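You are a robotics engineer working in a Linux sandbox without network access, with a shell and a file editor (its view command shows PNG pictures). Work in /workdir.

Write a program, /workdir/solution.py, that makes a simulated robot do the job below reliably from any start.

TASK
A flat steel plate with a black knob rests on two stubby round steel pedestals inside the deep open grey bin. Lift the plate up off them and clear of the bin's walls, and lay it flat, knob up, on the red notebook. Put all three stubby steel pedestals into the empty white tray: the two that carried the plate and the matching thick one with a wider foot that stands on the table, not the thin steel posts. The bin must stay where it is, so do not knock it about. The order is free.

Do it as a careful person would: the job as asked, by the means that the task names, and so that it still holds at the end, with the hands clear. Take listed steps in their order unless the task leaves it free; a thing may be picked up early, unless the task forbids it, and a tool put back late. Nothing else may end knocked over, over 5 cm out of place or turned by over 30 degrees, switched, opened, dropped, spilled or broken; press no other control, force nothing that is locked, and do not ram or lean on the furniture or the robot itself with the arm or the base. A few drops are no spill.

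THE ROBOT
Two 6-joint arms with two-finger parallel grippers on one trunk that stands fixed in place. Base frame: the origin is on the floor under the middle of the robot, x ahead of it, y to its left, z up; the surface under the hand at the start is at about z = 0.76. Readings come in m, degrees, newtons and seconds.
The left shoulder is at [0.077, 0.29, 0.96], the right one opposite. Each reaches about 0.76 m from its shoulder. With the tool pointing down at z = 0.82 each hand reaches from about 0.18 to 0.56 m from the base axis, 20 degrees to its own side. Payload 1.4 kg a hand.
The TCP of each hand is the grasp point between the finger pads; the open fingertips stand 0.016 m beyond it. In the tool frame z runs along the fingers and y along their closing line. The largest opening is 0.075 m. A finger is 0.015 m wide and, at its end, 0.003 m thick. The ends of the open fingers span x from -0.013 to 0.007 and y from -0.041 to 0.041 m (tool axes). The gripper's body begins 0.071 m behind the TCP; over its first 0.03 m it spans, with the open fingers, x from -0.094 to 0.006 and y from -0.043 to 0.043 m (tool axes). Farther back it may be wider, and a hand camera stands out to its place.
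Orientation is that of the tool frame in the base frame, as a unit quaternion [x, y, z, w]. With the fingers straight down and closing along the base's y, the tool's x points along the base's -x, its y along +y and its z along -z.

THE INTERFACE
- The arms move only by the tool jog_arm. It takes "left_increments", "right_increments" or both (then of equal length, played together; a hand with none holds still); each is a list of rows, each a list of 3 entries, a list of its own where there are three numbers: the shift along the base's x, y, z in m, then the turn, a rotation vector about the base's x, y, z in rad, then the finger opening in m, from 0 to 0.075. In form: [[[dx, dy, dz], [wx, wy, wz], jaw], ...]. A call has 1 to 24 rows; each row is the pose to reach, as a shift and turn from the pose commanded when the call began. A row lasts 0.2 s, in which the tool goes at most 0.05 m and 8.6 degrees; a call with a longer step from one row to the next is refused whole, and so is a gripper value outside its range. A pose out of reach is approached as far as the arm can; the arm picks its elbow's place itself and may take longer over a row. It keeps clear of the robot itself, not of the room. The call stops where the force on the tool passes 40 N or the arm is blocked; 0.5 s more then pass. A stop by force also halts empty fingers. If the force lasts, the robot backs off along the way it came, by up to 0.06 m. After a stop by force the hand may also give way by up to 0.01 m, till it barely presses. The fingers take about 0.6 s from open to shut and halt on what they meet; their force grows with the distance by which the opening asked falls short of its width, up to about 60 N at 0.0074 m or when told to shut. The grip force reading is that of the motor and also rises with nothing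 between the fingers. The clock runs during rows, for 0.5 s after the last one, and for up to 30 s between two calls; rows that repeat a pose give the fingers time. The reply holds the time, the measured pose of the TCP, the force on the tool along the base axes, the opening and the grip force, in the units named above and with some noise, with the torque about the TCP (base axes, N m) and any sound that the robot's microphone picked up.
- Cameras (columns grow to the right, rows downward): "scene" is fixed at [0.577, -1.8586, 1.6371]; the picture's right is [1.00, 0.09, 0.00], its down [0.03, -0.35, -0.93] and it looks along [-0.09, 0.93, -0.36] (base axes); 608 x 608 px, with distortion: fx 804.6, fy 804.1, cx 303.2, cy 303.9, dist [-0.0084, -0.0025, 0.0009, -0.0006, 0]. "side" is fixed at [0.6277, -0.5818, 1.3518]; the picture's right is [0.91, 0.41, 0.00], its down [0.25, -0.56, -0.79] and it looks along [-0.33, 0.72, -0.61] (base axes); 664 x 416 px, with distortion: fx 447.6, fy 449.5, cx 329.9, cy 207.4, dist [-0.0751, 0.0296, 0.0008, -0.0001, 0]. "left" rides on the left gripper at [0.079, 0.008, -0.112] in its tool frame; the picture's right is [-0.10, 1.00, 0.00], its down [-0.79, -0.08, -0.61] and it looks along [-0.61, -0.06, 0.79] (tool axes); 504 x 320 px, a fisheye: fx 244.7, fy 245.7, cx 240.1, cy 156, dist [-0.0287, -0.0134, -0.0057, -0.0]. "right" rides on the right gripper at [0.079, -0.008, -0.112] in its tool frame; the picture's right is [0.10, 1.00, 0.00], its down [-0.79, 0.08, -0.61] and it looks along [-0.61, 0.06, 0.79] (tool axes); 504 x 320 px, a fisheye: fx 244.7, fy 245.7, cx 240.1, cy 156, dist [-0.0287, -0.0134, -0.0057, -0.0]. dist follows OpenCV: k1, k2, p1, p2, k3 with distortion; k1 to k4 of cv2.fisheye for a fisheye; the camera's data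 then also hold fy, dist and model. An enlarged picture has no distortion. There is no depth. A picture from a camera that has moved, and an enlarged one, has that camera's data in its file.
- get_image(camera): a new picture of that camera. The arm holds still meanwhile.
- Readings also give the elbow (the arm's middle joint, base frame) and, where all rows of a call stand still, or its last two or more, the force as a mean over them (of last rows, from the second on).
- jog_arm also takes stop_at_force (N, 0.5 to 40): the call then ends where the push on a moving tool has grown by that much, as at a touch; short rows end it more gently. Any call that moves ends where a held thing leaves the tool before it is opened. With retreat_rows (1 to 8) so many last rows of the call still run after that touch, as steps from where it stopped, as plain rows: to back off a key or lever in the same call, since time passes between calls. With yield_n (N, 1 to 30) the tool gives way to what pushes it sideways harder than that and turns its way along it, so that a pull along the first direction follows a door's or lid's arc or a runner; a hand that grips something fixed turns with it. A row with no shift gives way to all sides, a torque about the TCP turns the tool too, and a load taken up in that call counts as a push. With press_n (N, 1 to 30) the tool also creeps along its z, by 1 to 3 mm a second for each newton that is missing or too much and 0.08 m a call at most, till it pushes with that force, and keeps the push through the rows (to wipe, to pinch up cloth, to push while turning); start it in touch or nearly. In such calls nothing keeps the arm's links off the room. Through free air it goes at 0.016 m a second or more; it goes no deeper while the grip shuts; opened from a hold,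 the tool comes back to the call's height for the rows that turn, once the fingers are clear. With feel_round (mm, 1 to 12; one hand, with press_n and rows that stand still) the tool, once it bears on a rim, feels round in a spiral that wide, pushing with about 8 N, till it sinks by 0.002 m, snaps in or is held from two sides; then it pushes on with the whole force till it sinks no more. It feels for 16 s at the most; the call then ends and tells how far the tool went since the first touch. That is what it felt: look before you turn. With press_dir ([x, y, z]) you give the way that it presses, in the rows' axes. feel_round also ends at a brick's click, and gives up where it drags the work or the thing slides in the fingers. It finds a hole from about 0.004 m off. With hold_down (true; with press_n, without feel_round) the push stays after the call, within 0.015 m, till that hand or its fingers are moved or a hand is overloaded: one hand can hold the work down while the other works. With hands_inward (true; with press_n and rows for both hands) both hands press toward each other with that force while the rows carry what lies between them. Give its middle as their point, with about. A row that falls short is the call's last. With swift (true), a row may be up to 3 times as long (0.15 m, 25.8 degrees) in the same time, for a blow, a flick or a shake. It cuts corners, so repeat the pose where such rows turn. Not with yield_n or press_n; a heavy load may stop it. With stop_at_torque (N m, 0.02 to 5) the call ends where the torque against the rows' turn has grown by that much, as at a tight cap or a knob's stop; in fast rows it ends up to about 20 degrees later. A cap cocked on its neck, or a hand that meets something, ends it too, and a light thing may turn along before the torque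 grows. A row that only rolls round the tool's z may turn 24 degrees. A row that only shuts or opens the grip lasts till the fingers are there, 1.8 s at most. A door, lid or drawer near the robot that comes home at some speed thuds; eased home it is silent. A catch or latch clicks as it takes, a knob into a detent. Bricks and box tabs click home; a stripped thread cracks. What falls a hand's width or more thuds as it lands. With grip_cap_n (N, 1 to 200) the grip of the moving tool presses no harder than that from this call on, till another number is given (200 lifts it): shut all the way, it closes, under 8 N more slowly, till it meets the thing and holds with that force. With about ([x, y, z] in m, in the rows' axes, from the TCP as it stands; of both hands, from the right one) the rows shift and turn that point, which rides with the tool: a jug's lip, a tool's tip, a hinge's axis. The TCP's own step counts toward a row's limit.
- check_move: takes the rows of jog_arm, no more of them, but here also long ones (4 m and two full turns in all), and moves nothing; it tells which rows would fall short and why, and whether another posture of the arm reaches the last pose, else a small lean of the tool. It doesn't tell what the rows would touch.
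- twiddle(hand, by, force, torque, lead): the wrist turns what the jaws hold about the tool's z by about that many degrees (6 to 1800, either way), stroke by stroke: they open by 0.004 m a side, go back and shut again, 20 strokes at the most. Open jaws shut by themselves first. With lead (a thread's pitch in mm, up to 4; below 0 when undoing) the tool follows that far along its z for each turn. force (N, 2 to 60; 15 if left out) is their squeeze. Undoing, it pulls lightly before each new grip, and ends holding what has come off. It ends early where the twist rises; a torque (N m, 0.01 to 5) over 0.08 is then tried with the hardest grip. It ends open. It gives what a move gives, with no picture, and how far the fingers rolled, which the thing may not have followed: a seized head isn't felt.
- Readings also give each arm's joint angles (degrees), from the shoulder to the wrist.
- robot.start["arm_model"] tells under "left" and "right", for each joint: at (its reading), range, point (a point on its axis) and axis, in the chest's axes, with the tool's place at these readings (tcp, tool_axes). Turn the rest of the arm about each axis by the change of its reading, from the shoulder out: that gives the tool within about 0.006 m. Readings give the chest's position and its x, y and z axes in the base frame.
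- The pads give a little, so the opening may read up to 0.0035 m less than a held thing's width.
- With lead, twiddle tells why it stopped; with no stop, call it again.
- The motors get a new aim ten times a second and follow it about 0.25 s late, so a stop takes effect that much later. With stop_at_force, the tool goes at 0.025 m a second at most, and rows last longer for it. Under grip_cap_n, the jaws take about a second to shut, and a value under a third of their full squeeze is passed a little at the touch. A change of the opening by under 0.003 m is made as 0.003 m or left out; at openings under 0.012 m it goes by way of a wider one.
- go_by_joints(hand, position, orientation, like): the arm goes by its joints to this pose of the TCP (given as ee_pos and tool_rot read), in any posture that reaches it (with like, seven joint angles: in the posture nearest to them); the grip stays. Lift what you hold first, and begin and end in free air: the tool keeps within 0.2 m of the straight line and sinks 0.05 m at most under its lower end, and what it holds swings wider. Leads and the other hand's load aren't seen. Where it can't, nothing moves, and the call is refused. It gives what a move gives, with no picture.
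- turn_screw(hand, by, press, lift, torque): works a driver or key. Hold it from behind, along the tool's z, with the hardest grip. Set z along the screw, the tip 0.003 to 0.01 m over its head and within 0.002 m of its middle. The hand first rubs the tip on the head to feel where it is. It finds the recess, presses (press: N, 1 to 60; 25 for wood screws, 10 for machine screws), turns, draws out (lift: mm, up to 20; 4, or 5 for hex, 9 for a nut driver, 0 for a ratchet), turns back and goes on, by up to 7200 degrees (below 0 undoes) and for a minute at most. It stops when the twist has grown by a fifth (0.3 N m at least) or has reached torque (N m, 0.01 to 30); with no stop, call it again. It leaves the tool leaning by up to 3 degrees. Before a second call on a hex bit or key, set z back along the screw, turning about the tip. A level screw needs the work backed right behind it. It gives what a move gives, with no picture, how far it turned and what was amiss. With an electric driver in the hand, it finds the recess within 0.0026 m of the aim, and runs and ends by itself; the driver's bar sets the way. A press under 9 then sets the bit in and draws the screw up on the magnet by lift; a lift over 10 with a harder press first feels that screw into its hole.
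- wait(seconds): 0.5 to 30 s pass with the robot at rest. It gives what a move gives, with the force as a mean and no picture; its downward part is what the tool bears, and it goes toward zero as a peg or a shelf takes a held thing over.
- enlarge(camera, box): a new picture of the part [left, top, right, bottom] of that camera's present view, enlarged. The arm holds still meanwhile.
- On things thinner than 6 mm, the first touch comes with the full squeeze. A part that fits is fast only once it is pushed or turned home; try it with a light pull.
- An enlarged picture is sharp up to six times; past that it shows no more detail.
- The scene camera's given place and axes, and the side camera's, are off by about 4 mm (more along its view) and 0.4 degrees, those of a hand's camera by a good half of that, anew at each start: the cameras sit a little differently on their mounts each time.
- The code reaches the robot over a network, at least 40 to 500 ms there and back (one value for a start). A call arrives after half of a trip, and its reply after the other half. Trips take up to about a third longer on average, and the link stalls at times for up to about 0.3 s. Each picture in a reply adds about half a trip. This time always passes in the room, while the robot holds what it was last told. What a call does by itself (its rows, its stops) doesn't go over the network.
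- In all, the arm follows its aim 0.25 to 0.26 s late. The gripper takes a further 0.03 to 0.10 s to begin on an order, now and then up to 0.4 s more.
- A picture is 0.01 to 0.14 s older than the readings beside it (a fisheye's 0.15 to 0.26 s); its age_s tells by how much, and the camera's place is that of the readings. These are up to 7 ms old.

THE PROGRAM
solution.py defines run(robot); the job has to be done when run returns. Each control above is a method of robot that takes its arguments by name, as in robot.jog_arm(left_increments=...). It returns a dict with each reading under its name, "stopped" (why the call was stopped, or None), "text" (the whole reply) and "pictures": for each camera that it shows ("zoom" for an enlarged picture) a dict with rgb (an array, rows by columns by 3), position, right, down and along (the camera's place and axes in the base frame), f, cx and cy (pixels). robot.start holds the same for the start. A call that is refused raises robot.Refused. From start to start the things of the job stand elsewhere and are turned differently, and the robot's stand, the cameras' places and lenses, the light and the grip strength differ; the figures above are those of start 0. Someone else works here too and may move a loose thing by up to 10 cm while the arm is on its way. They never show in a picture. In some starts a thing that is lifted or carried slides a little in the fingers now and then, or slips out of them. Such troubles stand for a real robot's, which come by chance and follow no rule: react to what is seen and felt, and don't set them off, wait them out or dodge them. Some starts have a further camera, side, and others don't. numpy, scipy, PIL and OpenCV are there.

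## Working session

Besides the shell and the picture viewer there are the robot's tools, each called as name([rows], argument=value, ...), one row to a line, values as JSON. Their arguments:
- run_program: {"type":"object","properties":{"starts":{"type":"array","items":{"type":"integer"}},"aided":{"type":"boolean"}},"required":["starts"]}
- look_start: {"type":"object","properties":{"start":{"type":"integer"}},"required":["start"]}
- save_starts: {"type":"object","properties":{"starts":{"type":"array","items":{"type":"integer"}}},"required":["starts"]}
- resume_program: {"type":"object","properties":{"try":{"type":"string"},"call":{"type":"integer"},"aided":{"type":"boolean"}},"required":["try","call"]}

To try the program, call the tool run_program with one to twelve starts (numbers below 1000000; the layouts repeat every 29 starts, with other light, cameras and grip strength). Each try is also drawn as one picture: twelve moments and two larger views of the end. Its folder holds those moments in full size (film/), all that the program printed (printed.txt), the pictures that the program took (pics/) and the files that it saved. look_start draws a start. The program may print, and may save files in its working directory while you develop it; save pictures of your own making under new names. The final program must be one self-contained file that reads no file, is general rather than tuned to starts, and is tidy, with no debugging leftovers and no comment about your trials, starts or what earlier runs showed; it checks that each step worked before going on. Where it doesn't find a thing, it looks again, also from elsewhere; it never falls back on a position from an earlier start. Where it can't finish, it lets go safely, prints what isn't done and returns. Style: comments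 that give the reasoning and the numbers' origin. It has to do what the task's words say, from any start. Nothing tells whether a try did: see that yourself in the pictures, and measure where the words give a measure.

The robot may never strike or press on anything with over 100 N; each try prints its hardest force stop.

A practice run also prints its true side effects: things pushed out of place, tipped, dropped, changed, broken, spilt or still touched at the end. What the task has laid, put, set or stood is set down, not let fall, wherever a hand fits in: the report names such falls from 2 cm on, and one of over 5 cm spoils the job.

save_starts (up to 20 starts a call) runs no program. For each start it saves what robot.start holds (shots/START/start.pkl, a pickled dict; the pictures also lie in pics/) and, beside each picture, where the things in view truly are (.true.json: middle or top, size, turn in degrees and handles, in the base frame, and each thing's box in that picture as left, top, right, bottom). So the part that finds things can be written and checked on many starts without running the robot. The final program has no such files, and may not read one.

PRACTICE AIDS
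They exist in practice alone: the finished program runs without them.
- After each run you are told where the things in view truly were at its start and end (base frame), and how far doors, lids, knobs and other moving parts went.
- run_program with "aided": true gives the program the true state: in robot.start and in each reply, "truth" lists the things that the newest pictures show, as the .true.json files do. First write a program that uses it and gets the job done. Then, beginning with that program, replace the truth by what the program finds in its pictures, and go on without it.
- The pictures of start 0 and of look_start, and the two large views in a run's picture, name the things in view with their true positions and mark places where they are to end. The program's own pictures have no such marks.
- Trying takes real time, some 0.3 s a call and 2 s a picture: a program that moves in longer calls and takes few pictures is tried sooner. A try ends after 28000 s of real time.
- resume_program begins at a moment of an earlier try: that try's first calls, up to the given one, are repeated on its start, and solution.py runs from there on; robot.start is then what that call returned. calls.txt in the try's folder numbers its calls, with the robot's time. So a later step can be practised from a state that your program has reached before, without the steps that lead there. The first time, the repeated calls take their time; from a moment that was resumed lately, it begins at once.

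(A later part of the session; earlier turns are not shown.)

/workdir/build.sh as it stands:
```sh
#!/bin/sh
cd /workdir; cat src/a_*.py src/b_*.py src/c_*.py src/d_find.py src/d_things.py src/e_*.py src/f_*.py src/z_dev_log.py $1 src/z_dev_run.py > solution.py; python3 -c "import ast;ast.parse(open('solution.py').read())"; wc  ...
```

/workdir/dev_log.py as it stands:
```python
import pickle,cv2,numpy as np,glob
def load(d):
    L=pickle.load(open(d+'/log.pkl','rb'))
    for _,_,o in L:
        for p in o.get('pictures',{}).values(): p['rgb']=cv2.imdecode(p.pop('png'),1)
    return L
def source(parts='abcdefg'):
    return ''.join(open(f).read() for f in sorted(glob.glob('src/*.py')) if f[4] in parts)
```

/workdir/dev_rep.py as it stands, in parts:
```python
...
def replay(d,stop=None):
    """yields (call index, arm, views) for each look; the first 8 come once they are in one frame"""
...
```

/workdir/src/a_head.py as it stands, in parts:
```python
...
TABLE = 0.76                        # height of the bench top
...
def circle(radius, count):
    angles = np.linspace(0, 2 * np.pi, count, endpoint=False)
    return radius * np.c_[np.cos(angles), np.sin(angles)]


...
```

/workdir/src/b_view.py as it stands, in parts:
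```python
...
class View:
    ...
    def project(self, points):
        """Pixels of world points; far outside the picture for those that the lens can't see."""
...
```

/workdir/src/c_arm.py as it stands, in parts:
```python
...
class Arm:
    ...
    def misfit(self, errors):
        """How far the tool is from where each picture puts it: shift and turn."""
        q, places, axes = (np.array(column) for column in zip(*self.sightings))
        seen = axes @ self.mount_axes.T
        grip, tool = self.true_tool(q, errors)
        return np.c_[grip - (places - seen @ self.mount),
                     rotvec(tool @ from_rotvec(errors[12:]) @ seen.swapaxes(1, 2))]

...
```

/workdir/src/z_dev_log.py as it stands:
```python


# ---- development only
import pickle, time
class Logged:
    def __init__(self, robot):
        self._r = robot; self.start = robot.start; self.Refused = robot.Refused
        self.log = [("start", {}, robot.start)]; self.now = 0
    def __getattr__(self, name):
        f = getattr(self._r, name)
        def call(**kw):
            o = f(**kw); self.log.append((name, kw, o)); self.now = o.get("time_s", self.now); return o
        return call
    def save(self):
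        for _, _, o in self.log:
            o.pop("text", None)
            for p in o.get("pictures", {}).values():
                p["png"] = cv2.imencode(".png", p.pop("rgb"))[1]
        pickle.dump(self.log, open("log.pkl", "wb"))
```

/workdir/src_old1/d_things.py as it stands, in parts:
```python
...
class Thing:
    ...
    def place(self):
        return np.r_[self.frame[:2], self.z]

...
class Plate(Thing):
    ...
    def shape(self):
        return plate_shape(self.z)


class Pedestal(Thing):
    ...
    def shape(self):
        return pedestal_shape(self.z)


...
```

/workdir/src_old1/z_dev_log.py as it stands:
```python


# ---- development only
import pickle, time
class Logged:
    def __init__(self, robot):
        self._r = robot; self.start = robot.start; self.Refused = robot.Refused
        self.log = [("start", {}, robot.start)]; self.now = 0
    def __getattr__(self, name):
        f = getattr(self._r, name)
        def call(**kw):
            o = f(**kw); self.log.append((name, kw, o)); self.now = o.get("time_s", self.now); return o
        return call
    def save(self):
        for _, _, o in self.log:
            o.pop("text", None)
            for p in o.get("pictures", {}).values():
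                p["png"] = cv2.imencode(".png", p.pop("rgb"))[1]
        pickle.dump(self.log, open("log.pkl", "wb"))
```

```bash
cd /workdir && head -3 runs/015_start28/calls.txt | cut -c1-300; awk '{print}' runs/015_start28/calls.txt | grep -n "" | sed -n 235,330p | cut -c1-170; ls runs/015_start28/film
```

```text
1 3.3 s jog_arm
2 6.6 s jog_arm
3 6.9 s get_image
235:235 444.0 s get_image
236:236 444.5 s enlarge
237:237 447.6 s jog_arm
238:238 447.9 s get_image
239:239 448.4 s enlarge
240:240 452.3 s jog_arm
241:241 479.5 s jog_arm
242:242 482.1 s jog_arm
243:243 482.4 s get_image
244:244 484.5 s jog_arm
245:245 485.6 s jog_arm
246:246 486.6 s jog_arm
247:247 488.4 s jog_arm
248:248 489.5 s jog_arm
249:249 490.5 s jog_arm
250:250 491.5 s jog_arm
251:251 492.5 s jog_arm
252:252 494.2 s jog_arm
253:253 495.9 s jog_arm
254:254 497.6 s jog_arm
255:255 499.0 s jog_arm
256:256 500.2 s jog_arm
257:257 501.7 s jog_arm
258:258 503.0 s jog_arm
259:259 504.3 s jog_arm
260:260 505.5 s jog_arm
261:261 506.6 s jog_arm
262:262 510.7 s jog_arm
263:263 511.9 s jog_arm
264:264 513.3 s jog_arm
265:265 514.8 s jog_arm
266:266 516.0 s jog_arm
267:267 517.2 s jog_arm
268:268 518.4 s jog_arm
269:269 519.7 s jog_arm
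270:270 520.7 s jog_arm
271:271 521.8 s jog_arm
272:272 522.8 s jog_arm
273:273 523.8 s jog_arm
274:274 524.8 s jog_arm
275:275 525.9 s jog_arm
276:276 526.9 s jog_arm
277:277 527.9 s jog_arm
278:278 528.9 s jog_arm
279:279 530.0 s jog_arm
280:280 531.0 s jog_arm
281:281 532.0 s jog_arm
282:282 534.1 s jog_arm
283:283 535.4 s jog_arm
284:284 536.9 s jog_arm
285:285 539.5 s jog_arm
286:286 541.1 s jog_arm
287:287 541.5 s get_image
288:288 542.0 s enlarge
289:289 545.7 s jog_arm
290:290 546.0 s get_image
291:291 546.6 s enlarge
292:292 549.8 s jog_arm
293:293 550.1 s get_image
294:294 550.7 s enlarge
295:295 554.1 s jog_arm
296:296 554.4 s get_image
297:297 555.0 s enlarge
298:298 558.4 s jog_arm
299:299 558.7 s get_image
300:300 561.6 s jog_arm
301:301 566.6 s jog_arm
302:302 566.9 s get_image
303:303 567.5 s enlarge
304:304 570.5 s jog_arm
305:305 570.8 s get_image
306:306 571.4 s enlarge
307:307 574.4 s jog_arm
308:308 574.7 s get_image
309:309 575.3 s enlarge
310:310 579.1 s jog_arm
311:311 596.7 s jog_arm
312:312 599.4 s jog_arm
313:313 599.7 s get_image
314:314 601.8 s jog_arm
315:315 602.8 s jog_arm
316:316 603.8 s jog_arm
317:317 605.0 s jog_arm
318:318 606.1 s jog_arm
319:319 607.9 s jog_arm
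320:320 608.9 s jog_arm
321:321 610.6 s jog_arm
322:322 612.4 s jog_arm
323:323 613.8 s jog_arm
324:324 615.6 s jog_arm
325:325 617.3 s jog_arm
326:326 618.6 s jog_arm
327:327 620.0 s jog_arm
328:328 622.1 s jog_arm
329:329 624.9 s jog_arm
330:330 625.2 s get_image
00_0s.png
01_25s.png
02_65s.png
03_101s.png
04_129s.png
05_176s.png
06_221s.png
07_300s.png
08_394s.png
09_567s.png
10_701s.png
11_884s.png
```

```bash
cd /workdir && python3 - <<'EOF'
import cv2,numpy as np,glob
d='runs/015_start28/pics/'
ims=[]
for n in (243,287,288,290,291,313,330,331,333):
    f=glob.glob(d+'%03d_*.png'%n)
    if f:
        im=cv2.imread(f[0]);im=cv2.resize(im,(int(im.shape[1]*320/im.shape[0]),320));im=cv2.copyMakeBorder(im,0,0,0,max(0,504-im.shape[1]),0)[:,:504]
        cv2.putText(im,str(n),(5,20),0,.7,(0,255,255),2);ims.append(im)
while len(ims)%3: ims.append(ims[0]*0)
cv2.imwrite('v/m.png',np.vstack([np.hstack(ims[i:i+3]) for i in range(0,len(ims),3)]))
EOF
./build.sh
```

```text
1441 solution.py
```

View /workdir/v/m.png

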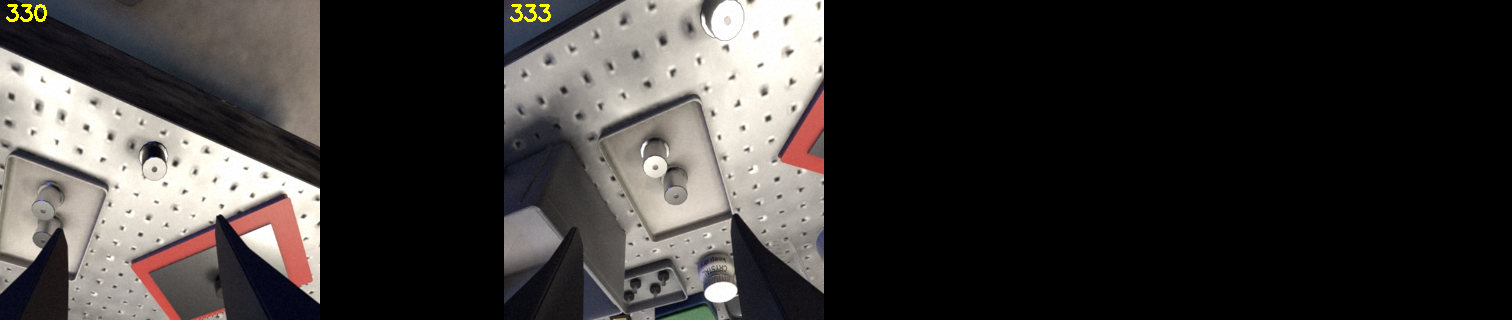

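run_program(starts=[28], aided=true)

```text
start 28: the program ran to its end; ended at 302 s after 145 calls; force stops 0; side effects: none; picture: runs/016_start28/film.png
truly, at the start (base frame, m): bath lid middle [0.45, -0.105, 0.816], turned -90.0 degrees; notebook middle [0.449, 0.341, 0.766], turned -129.0 degrees; drying tray top [0.46, 0.1, 0.761], turned 0.0 degrees; tall pedestal middle [0.335, 0.034, 0.779], turned 87.0 degrees; drying tray middle [0.46, 0.1, 0.769], turned 0.0 degrees; lid middle [0.635, 0.285, 0.943], turned -90.0 degrees; deionised water bottle middle [0.635, 0.285, 0.854], turned -90.0 degrees; lab beaker middle [0.635, 0.19, 0.807], turned -90.0 degrees; lid middle [0.62, 0.11, 0.81], turned -90.0 degrees; crystal jar middle [0.62, 0.11, 0.786], turned -90.0 degrees; doubling crystal middle [0.62, 0.11, 0.769], turned -70.0 degrees; thumbscrew middle [0.608, 0.033, 0.775], turned -90.0 degrees; parts bin middle [0.45, -0.1, 0.822], turned 0.0 degrees; upper mirror knob middle [0.617, -0.332, 0.862], turned to 0.0 degrees (shut 0.0, open 120.0); cured mirror middle [0.583, -0.5, 0.768], turned -98.0 degrees; thumbscrew middle [0.608, -0.013, 0.775], turned -90.0 degrees
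truly, at the end (base frame, m): bath lid middle [0.457, -0.109, 0.816], turned -91.0 degrees; notebook middle [0.449, 0.341, 0.766], turned -129.0 degrees; drying tray top [0.46, 0.1, 0.761], turned 0.0 degrees; tall pedestal middle [0.335, 0.034, 0.779], turned 87.0 degrees; parts bin middle [0.45, -0.1, 0.822], turned 0.0 degrees; long optical post middle [0.61, -0.12, 0.803], turned -90.0 degrees; drying tray middle [0.46, 0.1, 0.769], turned 0.0 degrees; thumbscrew middle [0.608, -0.013, 0.775], turned -90.0 degrees; short optical post middle [0.61, -0.16, 0.791], turned -90.0 degrees; thumbscrew middle [0.608, 0.033, 0.775], turned -90.0 degrees; screw tray middle [0.62, 0.0, 0.771], turned -90.0 degrees; thumbscrew middle [0.632, -0.036, 0.775], turned -90.0 degrees; thumbscrew middle [0.632, 0.01, 0.775], turned -90.0 degrees; lid middle [0.62, 0.11, 0.81], turned -90.0 degrees; post rack middle [0.61, -0.18, 0.773], turned -90.0 degrees; crystal jar middle [0.62, 0.11, 0.786], turned -90.0 degrees
truly, parts that move: upper mirror knob turns from 0 (shut) to 120 (open) degrees: 0 at the start, 0 to 0 on the way, 0 at the end; waveplate lever turns from 0 (shut) to 46 (open) degrees: -0 at the start, -0 to -0 on the way, -0 at the end; lower mirror knob turns from 0 (shut) to 120 (open) degrees: 0 at the start, 0 to 0 on the way, 0 at the end
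75s Trouble: the fingers missed the plate.
80s Trouble: the left arm is held back.
182s Trouble: the fingers missed the plate.
186s Trouble: the left arm is held back.
287s Trouble: the fingers missed the plate.
292s Trouble: the left arm is held back.
Not done, as last seen: the plate is not on the notebook; 3 of the pedestals are not in the tray.
```

```bash
cd /workdir && ls runs/015_start28/pics | grep png | tr '\n' ' '; sed -n 330,400p runs/015_start28/calls.txt | tr '\n' ';'
```

```text
000_left.png 000_right.png 000_scene.png 000_side.png 004_right.png 007_right.png 008_zoom.png 010_right.png 011_zoom.png 014_right.png 015_zoom.png 017_left.png 020_left.png 021_zoom.png 024_left.png 025_zoom.png 028_left.png 033_left.png 084_left.png 085_zoom.png 087_left.png 088_zoom.png 091_left.png 092_zoom.png 094_left.png 095_zoom.png 098_left.png 102_right.png 103_zoom.png 105_right.png 106_zoom.png 109_right.png 110_zoom.png 115_right.png 124_right.png 125_zoom.png 128_right.png 129_zoom.png 131_right.png 132_zoom.png 134_right.png 135_zoom.png 138_right.png 139_zoom.png 142_left.png 143_zoom.png 146_left.png 147_zoom.png 149_left.png 154_right.png 194_right.png 195_zoom.png 197_right.png 198_zoom.png 201_right.png 202_zoom.png 204_right.png 205_zoom.png 207_right.png 208_zoom.png 211_left.png 213_zoom.png 215_left.png 216_zoom.png 218_left.png 223_left.png 252_left.png 253_zoom.png 255_left.png 256_zoom.png 258_left.png 259_zoom.png 261_left.png 262_zoom.png 264_left.png 268_right.png 269_zoom.png 271_right.png 272_zoom.png 274_right.png 275_zoom.png 280_left.png 326_left.png 327_zoom.png 329_left.png 330_zoom.png 332_left.png 333_zoom.png 335_left.png 336_zoom.png 338_left.png 342_right.png 343_zoom.png 345_right.png 346_zoom.png 348_right.png 349_zoom.png 354_left.png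 371_left.png 372_zoom.png 375_left.png 376_zoom.png 378_left.png 379_zoom.png 381_left.png 382_zoom.png 384_left.png 387_right.png 388_zoom.png 390_right.png 391_zoom.png 393_right.png 394_zoom.png 398_left.png 399_zoom.png 401_left.png 402_zoom.png 404_left.png 405_zoom.png 407_left.png 408_zoom.png 410_left.png 414_right.png 415_zoom.png 417_right.png 418_zoom.png 420_right.png 421_zoom.png 424_left.png 425_zoom.png 428_left.png 429_zoom.png 431_left.png 432_zoom.png 434_left.png 435_zoom.png 437_left.png 440_right.png 441_zoom.png 443_right.png 444_zoom.png 446_right.png 447_zoom.png 451_left.png 452_zoom.png 454_left.png 455_zoom.png 457_left.png 458_zoom.png 460_left.png 461_zoom.png 463_left.png 466_right.png 467_zoom.png 469_right.png 470_zoom.png 472_right.png 473_zoom.png 477_left.png 478_zoom.png 480_left.png 481_zoom.png 483_left.png 484_zoom.png 486_left.png 487_zoom.png 489_left.png 492_right.png 493_zoom.png 495_right.png 496_zoom.png 498_right.png 499_zoom.png 330 625.2 s get_image;331 625.8 s enlarge;332 629.4 s jog_arm;333 629.7 s get_image;334 630.3 s enlarge;335 633.5 s jog_arm;336 633.8 s get_image;337 634.4 s enlarge;338 637.8 s jog_arm;339 638.1 s get_image;340 638.7 s enlarge;341 641.9 s jog_arm;342 642.2 s get_image;343 645.5 s jog_arm;344 650.7 s jog_arm;345 651.1 s get_image;346 651.6 s enlarge;347 654.4 s jog_arm;348 654.8 s get_image;349 655.3 s enlarge;350 658.4 s jog_arm;351 658.7 s get_image;352 659.2 s enlarge;353 663.1 s jog_arm;354 680.3 s jog_arm;355 680.6 s get_image;356 681.2 s enlarge;357 684.9 s jog_arm;358 685.2 s get_image;359 685.7 s enlarge;360 689.0 s jog_arm;361 689.3 s get_image;362 689.8 s enlarge;363 693.3 s jog_arm;364 693.6 s get_image;365 694.1 s enlarge;366 697.6 s jog_arm;367 697.9 s get_image;368 700.6 s jog_arm;369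 705.6 s jog_arm;370 705.9 s get_image;371 706.5 s enlarge;372 709.5 s jog_arm;373 709.8 s get_image;374 710.4 s enlarge;375 713.4 s jog_arm;376 713.8 s get_image;377 714.3 s enlarge;378 718.1 s jog_arm;379 734.6 s jog_arm;380 734.9 s get_image;381 735.5 s enlarge;382 739.1 s jog_arm;383 739.4 s get_image;384 740.0 s enlarge;385 743.2 s jog_arm;386 743.5 s get_image;387 744.1 s enlarge;388 747.5 s jog_arm;389 747.8 s get_image;390 748.4 s enlarge;391 751.8 s jog_arm;392 752.1 s get_image;393 755.8 s jog_arm;394 760.4 s jog_arm;395 760.7 s get_image;396 761.3 s enlarge;397 763.9 s jog_arm;398 764.2 s get_image;399 764.8 s enlarge;400 767.8 s jog_arm;
```

```bash
cd /workdir && sed 's/  */ /g' runs/016_start28/notes.txt | grep -v "Pedestal" | head -75 | cut -c1-170; cat dev_tr.py dev_cmd.py
```

```text
 [right lock 166] [-16.5 21.4 -1.7 20.4 48.5 10.8]
 [right lock 80] [ -5.3 -8.6 -0.8 -24. -25.3 -6.4]
 [right lock 94] [-0.3 -8. 0.3 0.2 0.7 1.7]
 [right lock 114] [ 0.6 -10. 0.1 0.7 -0.4 2.3]
 cells [[0.05, -0.93], [0.02, -0.06], [-0.02, -0.01], [-0.05, -0.0]]
 [left lock 122] [ 10. -8. -2.1 4. -18.4 -4.5]
 [left lock 119] [ 8.9 -8.5 0.7 10. -14.8 3.5]
 [left lock 60] [-14. -8.5 -1.3 -6.8 -2.8 -1.8]
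 [left lock 157] [ 5.8 12.8 1.8 -2.7 1.1 -2.6]
 cells [[-0.01, 1.04], [-0.02, 0.93], [1.06, 0.98], [-0.03, 0.06]]
offset scores [528. 338. 221. 194.]
 bin 0.48 [ 0.4371 -0.1134 0.76 -0.0033]
 notebook 0.56 [0.4351 0.327 0.76 0.899 ]
 plate 0.59 0.56 [ 0.4373 -0.1172 0.8031 0.0015 0. 0. ]
 tray 0.54 [ 0.4485 0.0882 0.76 -0.0013]
 choice plate [(0.37, 0.06), (inf, inf)]
42s CARRY left Plate [ 0.437 -0.117 0.825 -35.003 28.002 0. ] [ 0.435 0.327 0.795 15.001 28.002 0. ] 0.06
 [left lock 49] [ -2. -22.9 -3.3 8.8 1.1 2.4]
 hover 6 0.23 [-1. 5.]
 grip 0.0 30.2 [ -6.3 -3.6 -8.9 -9.9 -20.1 -11.5]
75s Trouble: the fingers missed the plate.
 creep [-10.6 10.9 -21.4 -1.6 -63.4 12.4] 0.0413
80s Trouble: the left arm is held back.
 creep [-1. 0.4 -2.3 -1.1 -9.1 1.6] 0.0413
 creep [ -1.3 1.2 -7.8 3.5 -18.6 -5.8] 0.0413
 creep [ 2.2 -0.8 4.5 7.9 9.5 -3.7] 0.0413
 creep [-0.3 -0.1 -1.2 1.5 1.7 2. ] 0.0413
 creep [-1.1 0.3 -0.3 -0.7 -3.5 -2.7] 0.0413
 creep [ 1.9 -0.8 0.5 1.2 -3.1 -4.7] 0.0413
 creep [ 0.8 -0.1 2.3 -0.8 12.9 1. ] 0.0413
 creep [-0.7 0.5 -1.6 -0.6 -5. 4.4] 0.0413
 [left lock 72] [ 1.1 -3.9 -2.5 -1. 1.8 5.1]
 [left lock 110] [ 4.2 -2.1 -0.5 10. -2.6 -2. ]
 [left lock 137] [ -2.3 -11.3 2.1 3.7 -2.3 1.1]
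 [left lock 79] [-2.8 -7.6 -0.5 0.8 1.9 2.3]
 [left lock 163] [ 1.9 11.8 2. -0. -2.9 -1.4]
 [right lock 113] [-0.5 0.1 -0.9 -1.6 0.4 -3.3]
 [right lock 128] [ 0. 0.5 0.6 -0.6 -1.5 0.6]
 [right lock 65] [-0.4 1.3 -0.3 -0.8 -3.2 1.5]
 bin 0.4 [ 0.4374 -0.137 0.76 -0.0016]
 notebook 0.42 [0.4362 0.3269 0.76 0.9014]
 plate 0.44 0.32 [ 0.4396 -0.1119 0.8024 0.111 0. 0. ]
 plate 0.24 0.29 [ 0.6631 -0.1696 0.7728 1.5635 0. 0. ]
 plate 0.19 0.01 [0.4514 0.06 0.7595 1.5762 0. 0. ]
 plate 0.2 -0.02 [ 0.4206 -0.1018 0.8828 0.002 0. 0. ]
 plate 0.44 0.33 [ 0.4397 -0.1118 0.8024 0.1143 -0.0031 0.0208]
 tray 0.42 [0.4488 0.0621 0.76 0.0002]
 choice plate [(0.3, 0.04), (inf, inf)]
130s CARRY left Plate [ 0.44 -0.112 0.824 -15.001 32.002 0. ] [ 0.436 0.327 0.797 30.002 32.002 0. ] 0.04
 [left lock 48] [ -0.8 -11.7 0.6 3.3 3.4 -4.8]
 hover 6 0.22 [-2. -2.]
 grip 0.0 31.6 [ 7.3 -18.5 18.8 -5.5 70. -46.7]
182s Trouble: the fingers missed the plate.
 creep [ -0.9 1.2 -19.1 -1.6 -19.3 6.4] 0.0405
186s Trouble: the left arm is held back.
 creep [ -1.4 2.6 -9.4 -3.9 -20.1 10.5] 0.0405
 creep [ -0.8 -0.9 -6.2 -9.3 -13.1 4.6] 0.0405
 creep [ -1.6 2.8 -13.7 -1.6 -29.2 1.4] 0.0405
 creep [ 2.1 -1.6 4. 1.2 5. -6.1] 0.0405
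 creep [ 0.9 0.3 0.2 3.1 -1.1 -0.3] 0.0405
 creep [-0.9 -0.2 0.9 -4. 7.4 -3. ] 0.0405
 creep [-1.9 -0.9 -0.2 3.5 -5.4 6.2] 0.0405
 [left lock 50] [-3.8 -2.9 -2.5 0.6 0.8 4.1]
 [left lock 102] [ 5.3 0.4 0. 4.5 -0.1 -0.2]
 [left lock 113] [-1.8 -7.9 0.4 0.6 1. 0.1]
 [left lock 76] [-1.1 -6.8 1.1 0. 10.6 0.8]
 [left lock 155] [ 1.4 10.9 1.2 -1. -2.7 -0.5]
 [right lock 115] [ 0.5 -0.6 -0.5 -0.1 0.3 -1.8]
 [right lock 141] [-0.7 -0.1 -0.1 1.3 -3.2 1. ]
 [right lock 95] [ 0.2 0.9 -0.2 -0.7 -0.2 1.4]
 bin 0.39 [ 0.4384 -0.1377 0.76 -0.0016]
 notebook 0.46 [0.436 0.3267 0.76 0.9048]
 plate 0.42 0.27 [ 0.4398 -0.1169 0.8031 0.011 0. 0. ]
 plate 0.18 0.0 [0.4387 0.067 0.776 1.5794 0. 0. ]
 plate 0.19 -0.01 [0.4015 0.3606 0.7624 2.4673 0. 0. ]
import sys
from dev_log import *
for d in sys.argv[1:]:
    print('==',d);L=load(d);last={}
    for i,(n,k,o) in enumerate(L):
        if o.get('stopped') or o.get('heard'): 
            s=[kk for kk in k if 'incr' in kk][0].split('_')[0] if n=='jog_arm' else 'right'
            print(i,o.get('time_s'),'STOP',o.get('stopped'),o.get('heard'),o.get(s+'_ee_pos'),o.get(s+'_gripper_width'))
        for t in o.get('truth',[]):
            if t['name'] in('bath lid','tall pedestal','notebook','drying tray','parts bin') and 'centre' in t:
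                key=(t['name'],)+tuple(np.round(np.array(t['centre'])/0.004))+(t['tilt']//4,)
                if key not in last and (n!='jog_arm' or o.get('stopped') or t['name']!='tall pedestal' and t['name']!='bath lid' or len(sys.argv)==2): last[key]=1;print(i,n[:3],t['name'],t['centre'],t['yaw'],'tilt',t['tilt'])
import sys
from dev_log import *
exec(source('abc'))
np.set_printoptions(precision=3,suppress=True,linewidth=220)
L=load(sys.argv[1]);side=sys.argv[2];a,b=map(int,sys.argv[3:5])
ch=Chain(L[0][2],side)
p=np.array(L[0][2][side+'_ee_pos']);R=Rot.from_quat(L[0][2][side+'_tool_rot']).as_matrix()
for i,(n,k,o) in enumerate(L):
    if side+'_increments' in k:
        rows=k[side+'_increments']
        if a<=i<=b and len(sys.argv)>5:
            for r in rows: A=from_rotvec(r[1])@R;print('     ',p+r[0],np.degrees(ch.inverse(p+r[0]+A@GRIP,A)[0]).round(1))
        r=rows[-1];p=p+r[0];R=from_rotvec(r[1])@R
        M=Rot.from_quat(o[side+'_tool_rot']).as_matrix()
        if a<=i<=b: print(i,p,'err',(1e3*(o[side+'_ee_pos']-p)).round(),(1e3*rotvec(M@R.T)).round(),np.degrees(ch.inverse(p+R@GRIP,R)[0]).round(1),np.delete(o[side+'_joint angles'],2))
        if o['stopped']: p,R=np.array(o[side+'_ee_pos']),M
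```

```bash
cd /workdir && cat dev_log.py dev_rep.py dev_cache.py dev_c.py; python3 dev_tr.py runs/016_start28 | head -20
```

```text
import pickle,cv2,numpy as np,glob
def load(d):
    L=pickle.load(open(d+'/log.pkl','rb'))
    for _,_,o in L:
        for p in o.get('pictures',{}).values(): p['rgb']=cv2.imdecode(p.pop('png'),1)
    return L
def source(parts='abcdefg'):
    return ''.join(open(f).read() for f in sorted(glob.glob('src/*.py')) if f[4] in parts)
"""replay the pictures of a log through Arm.look"""
import sys,os,builtins,time
from dev_log import *
exec(source('abcd'))
np.set_printoptions(precision=3,suppress=True,linewidth=220)
class Fake:
    def __init__(s,L): s.L=L;s.start=L[0][2];s.i=0
    def get_image(s,camera): return s.L[s.i][2]
    def enlarge(s,camera,box): return s.L[s.i+1][2]
def replay(d,stop=None):
    """yields (call index, arm, views) for each look; the first 8 come once they are in one frame"""
    L=load(d);R=Fake(L);arms={s:Arm(R,s) for s in ('left','right')};V={'left':[],'right':[]};N={'left':0,'right':0};held=[]
    for i,(n,k,o) in enumerate(L[1:],1):
        if 'left_ee_pos' in o:
            for a in arms.values(): a.reply=o
        if n=='get_image' and k['camera'] in arms:
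            c=k['camera'];a=arms[c];R.i=i
            z=i+1<len(L) and L[i+1][0]=='enlarge'
            vs=a.look(np.array([.5,0,.76]) if z else None)
            for v in vs: v.side,v.call,v.jaw,v.truth=c,i,a.width(),o.get('truth',[])
            if held is None: yield i,a,vs;continue
            N[c]+=1;held.append((i,a,vs));V[c]+=vs if len(vs[0].holes) else []
            if N[c]==4: a.fit_mount(V[c]);a.count_cells()
            if N['left']==4 and N['right']==4:
                arms['left'].renumber(grid_offset(V['right'],V['left']))
                yield from held
                held=None
                if stop: return
if __name__=='__main__':
    for d in sys.argv[2:]:
        print(d)
        for _ in replay(d,int(sys.argv[1])): pass
"""replay logs -> cache/<run>.pkl: list of groups (kind, views, truth), views shifted into the true frame"""
from dev_rep import *
import dev_rep;print=dev_rep.print=lambda *a:None
def things(T): return [t for t in T if 'centre' in t and t['name'] in('bath lid','tall pedestal','notebook','drying tray','parts bin')]
for d in sys.argv[1:]:
    looks=[vs for _,_,vs in replay(d)]
    if not looks: continue
    T0={}
    for t in things(load(d)[0][2].get('truth',[]))+[t for vs in looks[:8] for t in things(vs[0].truth)]: T0.setdefault(t['name'],t)
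    f=Scene().find(Finder([v for vs in looks[:8] for v in vs if len(vs[0].holes)]),'bin',BIN_SHAPE,[0],.2,None)
    off=np.round((f[:2]-T0['parts bin']['centre'][:2]-.0125)/.025)*.025+.0125
    groups=[]
    for vs in looks:
        vs[0].place[:2]-=off;wide=vs[0].jaw>.07
        if groups and wide and groups[-1][-1][0].jaw>.07 and not (len(groups[-1])>=6 and vs[0].side!=groups[-1][-1][0].side or len(groups[-1])>=8): groups[-1].append(vs)
        else: groups.append([vs])
    out=[]
    for g in groups:
        T={'peds':[]}
        for vs in g:
            for t in things(vs[0].truth):
                if t['name']=='tall pedestal':
                    if not any(np.allclose(t['centre'],u['centre'],atol=.004) for u in T['peds']): T['peds'].append(t)
                else: T[t['name']]=t
        for k in ('parts bin','drying tray','notebook'): T0[k]=T.setdefault(k,T0.get(k))
        out.append(('survey' if g[0][0].jaw>.07 else 'hover',[dict(pic=dict(rgb=cv2.imencode('.png',v.rgb)[1],position=v.place,right=v.axes[:,0],down=v.axes[:,1],along=v.axes[:,2],f=v.focal[0],fy=v.focal[1],cx=v.centre[0],cy=v.centre[1],model='fisheye' if v.fisheye else '',dist=v.dist),clear=cv2.imencode('.png',(v.clear*255).astype(np.uint8))[1],locked=len(vs[0].holes)>0,side=v.side,call=v.call,holes=v.holes,jaw=v.jaw) for vs in g for v in vs],T))
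    pickle.dump(out,open('cache/'+os.path.basename(d)+'.pkl','wb'));builtins.print(d,off,[(k[0],len(g)) for k,g,_ in out],flush=True)
import sys,os,time,builtins
from dev_log import *
from dev_mont import mont
exec(open('src/a_head.py').read()+open('src/b_view.py').read()+open('src/c_arm.py').read()+open('src/d_find.py').read()+open('src/d_things.py').read()+open('src/e_plan.py').read())
np.set_printoptions(precision=3,suppress=True,linewidth=220)
def groups(name,kind=None):
    for gi,(k,g,T) in enumerate(pickle.load(open(name,'rb'))):
        if kind and k!=kind: continue
        V=[]
        for d in g:
            v=View({**d['pic'],'rgb':cv2.imdecode(d['pic']['rgb'],1)});v.locked,v.side,v.call,v.holes=d['locked'],d['side'],d['call'],d['holes']
            v.clear=cv2.imdecode(d['clear'],0).astype(np.float32)/255;V.append(v)
        yield gi,V,T
fr=lambda t,z=.76:np.r_[t['centre'][:2],z,np.radians(t['yaw']),0,0]
import glob
NAMES=sorted(glob.glob('cache/*.pkl'))
== runs/016_start28
0 sta bath lid [0.45, -0.105, 0.816] -90.0 tilt 0
0 sta notebook [0.449, 0.341, 0.766] -129.0 tilt 0
0 sta tall pedestal [0.335, 0.034, 0.779] 87.0 tilt 0
0 sta drying tray [0.46, 0.1, 0.769] 0.0 tilt 0
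0 sta parts bin [0.45, -0.1, 0.822] 0.0 tilt 0
12 enl tall pedestal [0.45, -0.15, 0.783] -90.0 tilt 0
30 jog bath lid [0.457, -0.113, 0.816] -89.0 tilt 0
35 jog bath lid [0.461, -0.108, 0.82] -90.0 tilt 10
37 jog bath lid [0.45, -0.1, 0.818] -89.0 tilt 9
38 jog bath lid [0.453, -0.1, 0.816] -83.0 tilt 0
80 jog bath lid [0.456, -0.104, 0.816] -86.0 tilt 0
85 jog bath lid [0.46, -0.106, 0.816] -88.0 tilt 2
86 jog bath lid [0.462, -0.113, 0.816] -89.0 tilt 2
87 jog bath lid [0.461, -0.113, 0.816] -89.0 tilt 0
88 jog bath lid [0.453, -0.105, 0.816] -89.0 tilt 0
132 jog bath lid [0.462, -0.115, 0.816] -90.0 tilt 0
137 jog bath lid [0.457, -0.109, 0.816] -91.0 tilt 0
```

```bash
cd /workdir && export OMP_NUM_THREADS=1 OPENBLAS_NUM_THREADS=1 && cat > dev_r1.py <<'EOF'
from dev_rep import *
d=sys.argv[1]
ims=[]
for i,a,vs in replay(d):
    v=vs[0]
    # where the truth box of the bin / notebook / plate lies vs the projection of the true place
    T={t['name']:t for t in v.truth}
    print(i,a.side,len(v.holes),v.place, 'mount',(1e3*(a.mount-a.given_mount)).round(1))
    if a.side=='left' and len(ims)<6:
        im=v.rgb[...,::-1].copy()
        for p in v.project(np.c_[v.holes+v.place[:2],np.full(len(v.holes),TABLE)][None])[0]: cv2.circle(im,tuple(int(x) for x in p),2,(0,255,0),-1)
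        cv2.putText(im,str(i),(5,20),0,.7,(0,255,255),2);ims.append(im)
    if len(ims)==6: break
cv2.imwrite('v/m.png',np.vstack([np.hstack(ims[i:i+3]) for i in range(0,len(ims),3)]))
print(a.errors, (1e3*a.misfit(a.errors)).round(1))
EOF
python3 dev_r1.py runs/016_start28
```

```text
   [right lock 166] [-16.5  21.4  -1.7  20.4  48.5  10.8]
   [right lock 80] [ -5.3  -8.6  -0.8 -24.  -25.3  -6.4]
   [right lock 94] [-0.3 -8.   0.3  0.2  0.7  1.7]
   [right lock 114] [  0.6 -10.    0.1   0.7  -0.4   2.3]
   cells [[0.05, -0.93], [0.02, -0.06], [-0.02, -0.01], [-0.05, -0.0]]
   [left lock 122] [ 10.   -8.   -2.1   4.  -18.4  -4.5]
   [left lock 119] [  8.9  -8.5   0.7  10.  -14.8   3.5]
   [left lock 60] [-14.   -8.5  -1.3  -6.8  -2.8  -1.8]
   [left lock 157] [ 5.8 12.8  1.8 -2.7  1.1 -2.6]
   cells [[-0.01, 1.04], [-0.02, 0.93], [1.06, 0.98], [-0.03, 0.06]]
offset scores [528. 338. 221. 194.]
3 right 166 [ 0.152 -0.545  1.064] mount [ 0.3  2.3 -1.5]
5 right 80 [0.243 0.01  1.054] mount [ 0.3  2.3 -1.5]
8 right 94 [ 0.378 -0.238  1.069] mount [ 0.3  2.3 -1.5]
11 right 114 [ 0.476 -0.365  1.062] mount [ 0.3  2.3 -1.5]
14 left 122 [0.151 0.529 1.058] mount [2.  1.  2.5]
16 left 119 [0.285 0.092 1.073] mount [2.  1.  2.5]
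19 left 60 [0.387 0.213 1.066] mount [2.  1.  2.5]
22 left 157 [0.32  0.309 1.079] mount [2.  1.  2.5]
   [left lock 49] [ -2.  -22.9  -3.3   8.8   1.1   2.4]
26 left 49 [ 0.334 -0.059  0.943] mount [2.  1.  2.5]
   [left lock 72] [ 1.1 -3.9 -2.5 -1.   1.8  5.1]
48 left 72 [0.286 0.021 1.033] mount [2.  1.  2.5]
[-0.001  0.073 -0.079 -0.     0.006 -0.013 -0.014 -0.015  0.007 -0.026 -0.025  0.009 -0.002  0.006  0.001] [[ -3.7   3.    3.1   1.7   3.2   2.1]
 [  0.  -18.   -2.3  -2.    3.5  -0.9]
 [  2.7 -14.9  -1.9   6.5  -1.3   1. ]
 [  1.1  -8.2  -3.5   0.5   5.7   3. ]
 [  0.4   6.7  -1.8  -4.7  -3.1   4.4]
 [ -0.    3.5   0.7  -1.   -1.5  -1.1]]
```

View /workdir/v/m.png

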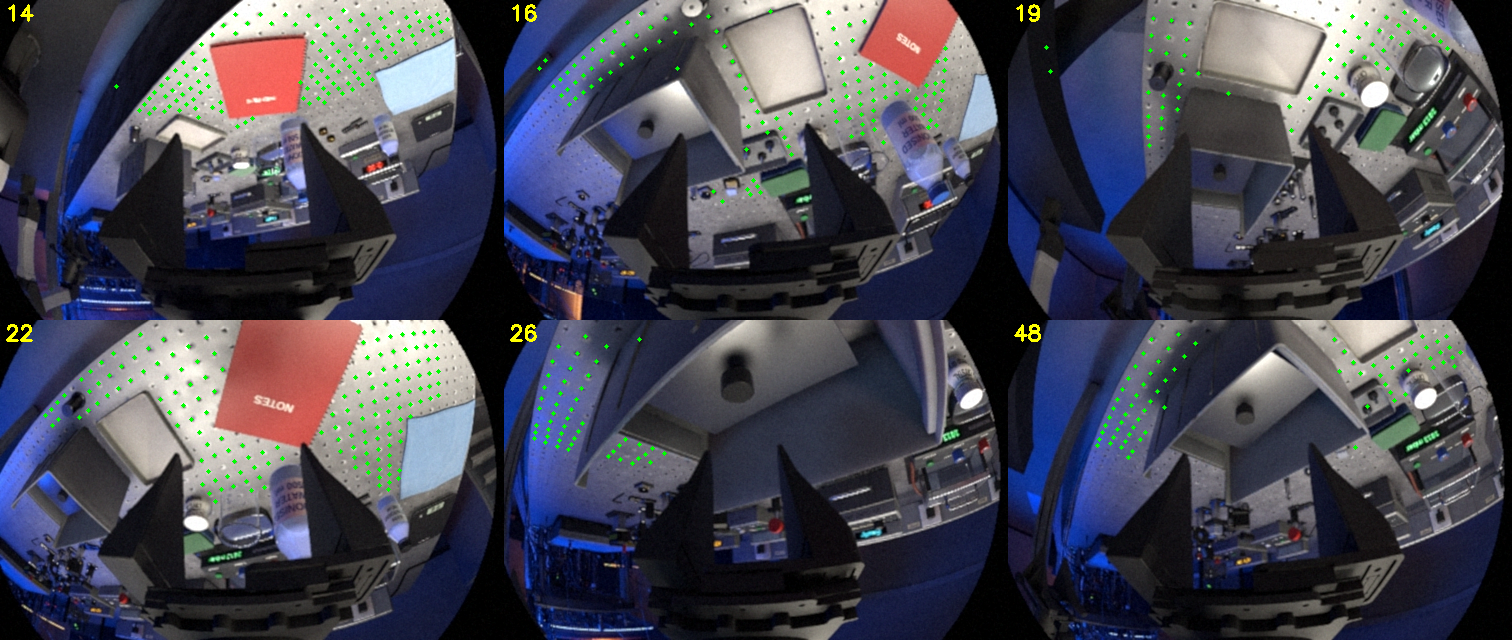

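```bash
cd /workdir && export OMP_NUM_THREADS=1 OPENBLAS_NUM_THREADS=1 && cat > dev_r2.py <<'EOF'
import dev_rep
from dev_rep import *
A=dev_rep.Arm
cc,rn=A.count_cells,A.renumber
def show(a,t): builtins.print(t,a.side,a.errors,'\n',(1e3*a.misfit(a.errors)).round(1),[s[1].round(3) for s in a.sightings])
def cc2(a): cc(a);show(a,'counted')
def rn2(a,o): rn(a,o);show(a,'renumbered %s'%o)
A.count_cells,A.renumber=cc2,rn2
for i,a,vs in replay(sys.argv[1]):
    if i>23: show(a,'after');break
EOF
python3 dev_r2.py runs/016_start28 | tail -24
```

```text
 [-0.3 -0.  -0.2 -0.2 -0.2 -0.6]] [array([ 0.152, -0.545,  1.064]), array([0.243, 0.01 , 1.054]), array([ 0.378, -0.238,  1.069]), array([ 0.476, -0.365,  1.062])]
   [left lock 122] [ 10.   -8.   -2.1   4.  -18.4  -4.5]
   [left lock 119] [  8.9  -8.5   0.7  10.  -14.8   3.5]
   [left lock 60] [-14.   -8.5  -1.3  -6.8  -2.8  -1.8]
   [left lock 157] [ 5.8 12.8  1.8 -2.7  1.1 -2.6]
   cells [[-0.01, 1.04], [-0.02, 0.93], [1.06, 0.98], [-0.03, 0.06]]
counted left [ 0.     0.004 -0.012 -0.001  0.001 -0.003 -0.003 -0.011 -0.003  0.01   0.012  0.001 -0.001 -0.003  0.001] 
 [[ 1.3 -0.6 -0.6 -0.4 -2.1 -1.7]
 [-0.7 -1.9  0.5 -2.7  1.1 -4.1]
 [ 1.4 -0.9  1.3  1.7  2.7 -2.1]
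 [-0.2  0.4 -0.1  0.6 -0.1  0.9]] [array([0.176, 0.554, 1.058]), array([0.31 , 0.117, 1.073]), array([0.412, 0.238, 1.066]), array([0.345, 0.334, 1.079])]
offset scores [528. 338. 221. 194.]
renumbered [-0.025 -0.025] left [ 0.     0.004 -0.012 -0.001  0.001 -0.003 -0.003 -0.011 -0.003 -0.015 -0.013  0.001 -0.001 -0.003  0.001] 
 [[ 1.3 -0.6 -0.6 -0.4 -2.1 -1.7]
 [-0.7 -1.9  0.5 -2.7  1.1 -4.1]
 [ 1.4 -0.9  1.3  1.7  2.7 -2.1]
 [-0.2  0.4 -0.1  0.6 -0.1  0.9]] [array([0.151, 0.529, 1.058]), array([0.285, 0.092, 1.073]), array([0.387, 0.213, 1.066]), array([0.32 , 0.309, 1.079])]
   [left lock 49] [ -2.  -22.9  -3.3   8.8   1.1   2.4]
after left [ 0.004  0.069 -0.141  0.066  0.009 -0.009 -0.02  -0.013  0.002 -0.023 -0.027 -0.006 -0.009  0.009  0.002] 
 [[ -0.3   0.6   1.1   1.4   6.9  -2.3]
 [ -1.5 -17.3  -1.4   1.1   6.   -6.9]
 [  1.5 -15.2  -1.4   7.7  -4.2  -4.9]
 [  2.2  -9.8  -3.9   3.8   9.6  -4.1]
 [ -0.2   4.6   0.6  -3.4  -2.1   1.5]] [array([0.151, 0.529, 1.058]), array([0.285, 0.092, 1.073]), array([0.387, 0.213, 1.066]), array([0.32 , 0.309, 1.079]), array([ 0.334, -0.059,  0.943])]
```

```bash
cd /workdir && cat > dev_m1.py <<'EOF'
import cv2,numpy as np,glob,sys
d=sys.argv[1]+'/pics/'
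ims=[]
for n in map(int,sys.argv[2:]):
    f=glob.glob(d+'%03d_*.png'%n)
    if f:
        im=cv2.imread(f[0]);im=cv2.resize(im,(int(im.shape[1]*320/im.shape[0]),320));im=cv2.copyMakeBorder(im,0,0,0,max(0,504-im.shape[1]),0)[:,:504]
        cv2.putText(im,str(n),(5,20),0,.7,(0,255,255),2);ims.append(im)
while len(ims)%3: ims.append(ims[0]*0)
cv2.imwrite('v/m.png',np.vstack([np.hstack(ims[i:i+3]) for i in range(0,len(ims),3)]))
EOF
python3 dev_m1.py runs/015_start28 115 154 194 223 252 258 280 326 329 354 371 378
```

```text
(no output)
```

View /workdir/v/m.png

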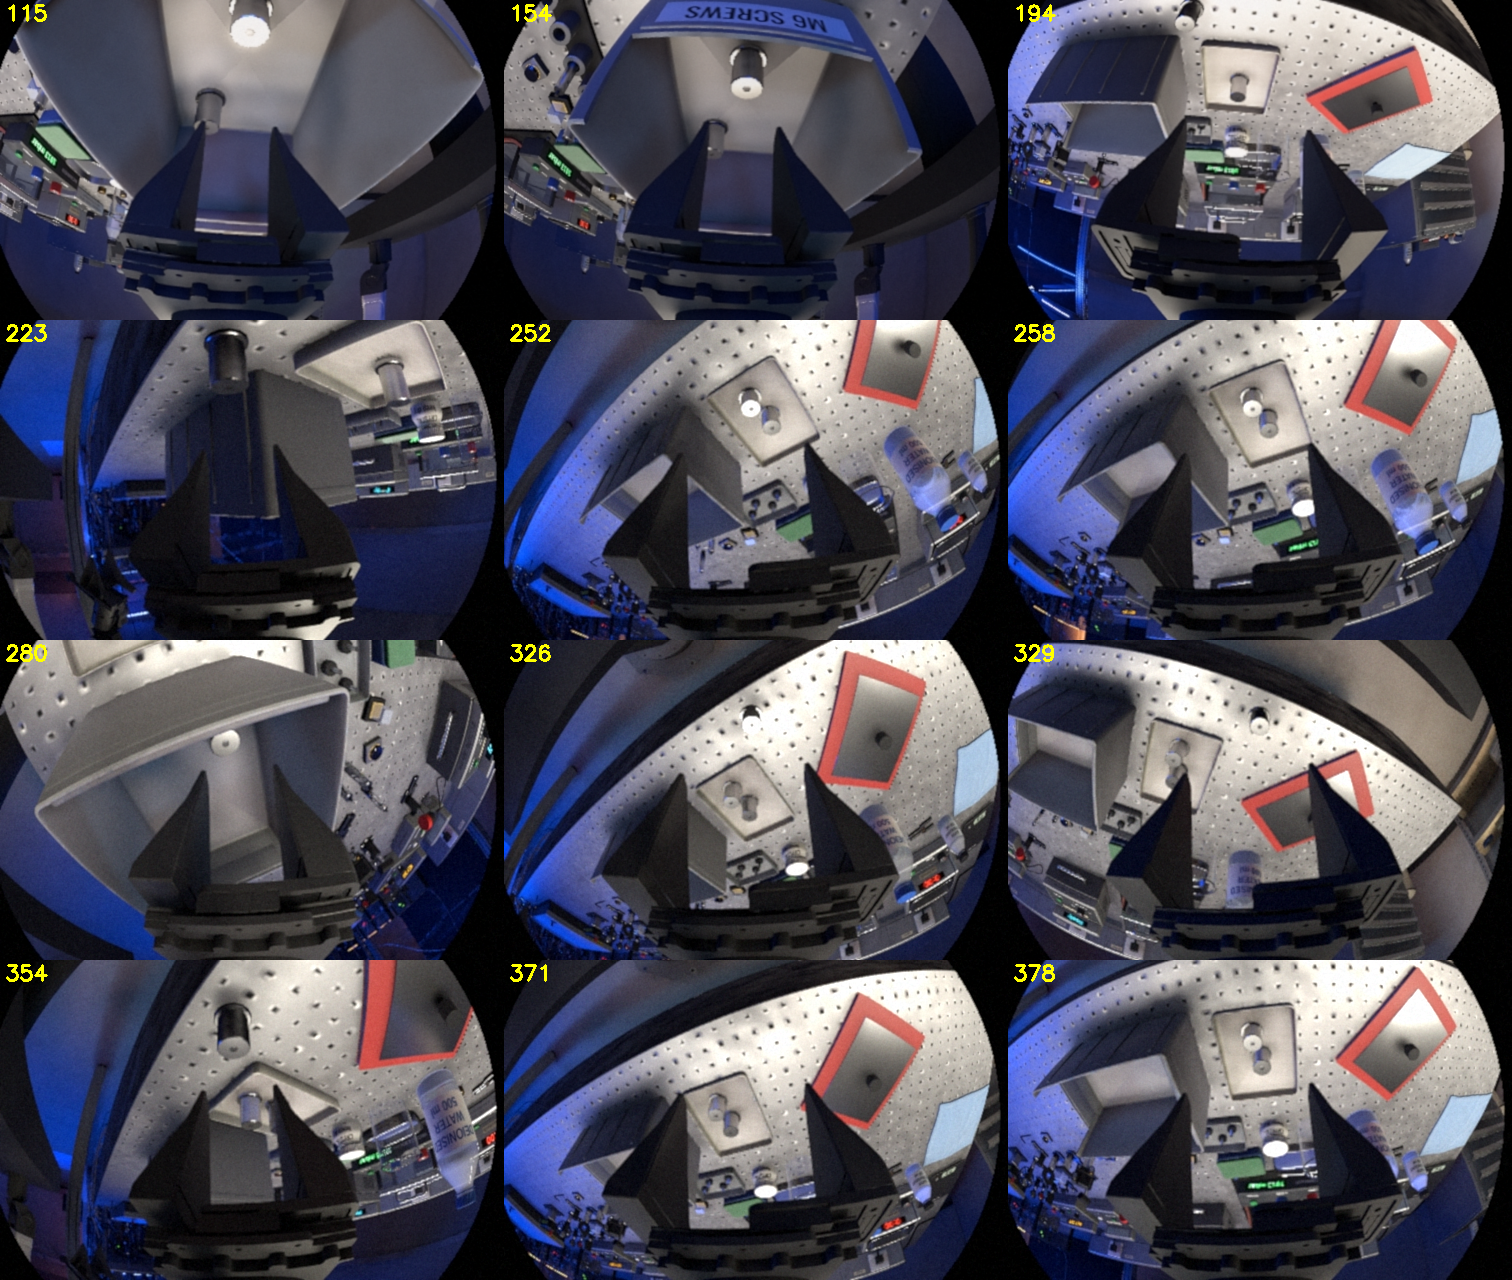

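```bash
cd /workdir && cat > dev_s1.py <<'EOF'
import pickle,glob,numpy as np,sys
np.set_printoptions(precision=3,suppress=True,linewidth=200)
for d in sorted(sum([glob.glob(g+'/log.pkl') for g in sys.argv[1:]],[])):
  try:
    L=pickle.load(open(d,'rb'))
    z0={}
    for i,(n,k,o) in enumerate(L):
        for s in('left','right'):
            if s+'_increments' in k:
                if k[s+'_increments'][-1][2]>0: z0.pop(s,None)
                else: z0.setdefault(s,(o[s+'_ee_pos'],o['time_s'],o[s+'_gripper_width'],i))
                if o.get('stopped') and 'left the tool' in o['stopped'] and s in z0:
                    p=np.array(o[s+'_ee_pos']);after={}
                    for _,_,q in L[i:i+28]:
                        for t in q.get('truth',[]):
                            if t['name'] in('bath lid','tall pedestal') and 'centre' in t and np.linalg.norm(np.array(t['centre'])[:2]-p[:2])<.2: after[tuple(np.round(t['centre'],2))]=(t['name'][:4],t['centre'],t.get('tilt'))
                    print(d[5:-8],i,s,'from',z0[s][0],'w',z0[s][2],'moved',(1e3*(p-z0[s][0])).round(),'after %.0fs'%(o['time_s']-z0[s][1]),'widths',[q.get(s+'_gripper_width') for _,_,q in L[max(z0[s][3],i-3):i+1]],o.get('heard'),'\n      ',list(after.values()))
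  except Exception as e: print(d,'skip',repr(e)[:50])
EOF
python3 dev_s1.py 'runs/00[5-9]*' 'runs/01*' 2>&1 | cut -c1-330
```

```text
runs/005_start3/log.pkl skip ValueError('too many values to unpack (expected 3)
runs/005_start5/log.pkl skip ValueError('too many values to unpack (expected 3)
008_start3 28 right from [0.4988, -0.1526, 0.8337] w 0.0231 moved [-8.  3. 57.] after 3s widths [0.0231, 0.0] None 
       [('bath', [0.472, -0.154, 0.808], 34)]
009_start4 225 right from [0.5002, -0.2033, 0.792] w 0.024 moved [-4.  0. 53.] after 3s widths [0.024, 0.0] None 
       [('tall', [0.49, -0.201, 0.783], 0), ('tall', [0.371, -0.055, 0.779], 0), ('tall', [0.479, -0.2, 0.783], 0)]
009_start4 250 right from [0.4897, -0.2031, 0.7928] w 0.024 moved [-2. -1. 70.] after 4s widths [0.024, 0.0] None 
       [('tall', [0.479, -0.2, 0.783], 0), ('tall', [0.371, -0.055, 0.779], 0)]
009_start8 30 right from [0.5459, -0.2021, 0.8236] w 0.0231 moved [  1.  -0. 119.] after 4s widths [0.0231, 0.0] thud 
       [('bath', [0.522, -0.208, 0.808], 34), ('tall', [0.453, -0.044, 0.779], 0)]
011_start4 224 right from [0.4995, -0.2053, 0.7928] w 0.024 moved [ 1.  1. 45.] after 3s widths [0.024, 0.024, 0.0] None 
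       [('tall', [0.506, -0.223, 0.783], 0), ('tall', [0.371, -0.055, 0.779], 0)]
011_start7 221 right from [0.5048, -0.1956, 0.7978] w 0.0242 moved [  5.  -1. 173.] after 12s widths [0.0242, 0.0242, 0.0255, 0.0] thud 
       [('tall', [0.45, -0.217, 0.778], 96)]
013_start14 98 right from [0.4998, -0.107, 0.7895] w 0.0241 moved [ 4.  0. 67.] after 4s widths [0.0241, 0.0241, 0.0241, 0.0] None 
       [('tall', [0.5, -0.15, 0.783], 0), ('tall', [0.495, -0.102, 0.783], 0)]
013_start16 224 right from [0.5529, -0.1999, 0.7959] w 0.0237 moved [  4.  -0. 107.] after 7s widths [0.0237, 0.0237, 0.0237, 0.0] None 
       [('tall', [0.588, -0.237, 0.778], 96)]
013_start16 538 left from [0.4114, -0.0335, 0.7803] w 0.024 moved [ 5. -2. 48.] after 4s widths [0.024, 0.024, 0.0249, 0.0] None 
       [('tall', [0.434, -0.046, 0.774], 96), ('tall', [0.505, 0.085, 0.783], 0), ('tall', [0.464, 0.084, 0.783], 0)]
014_start21 314 left from [0.4405, 0.2914, 0.8073] w 0.0238 moved [ 0. -0. 42.] after 3s widths [0.0238, 0.0238, 0.0] None 
       [('tall', [0.453, 0.292, 0.792], 0)]
```

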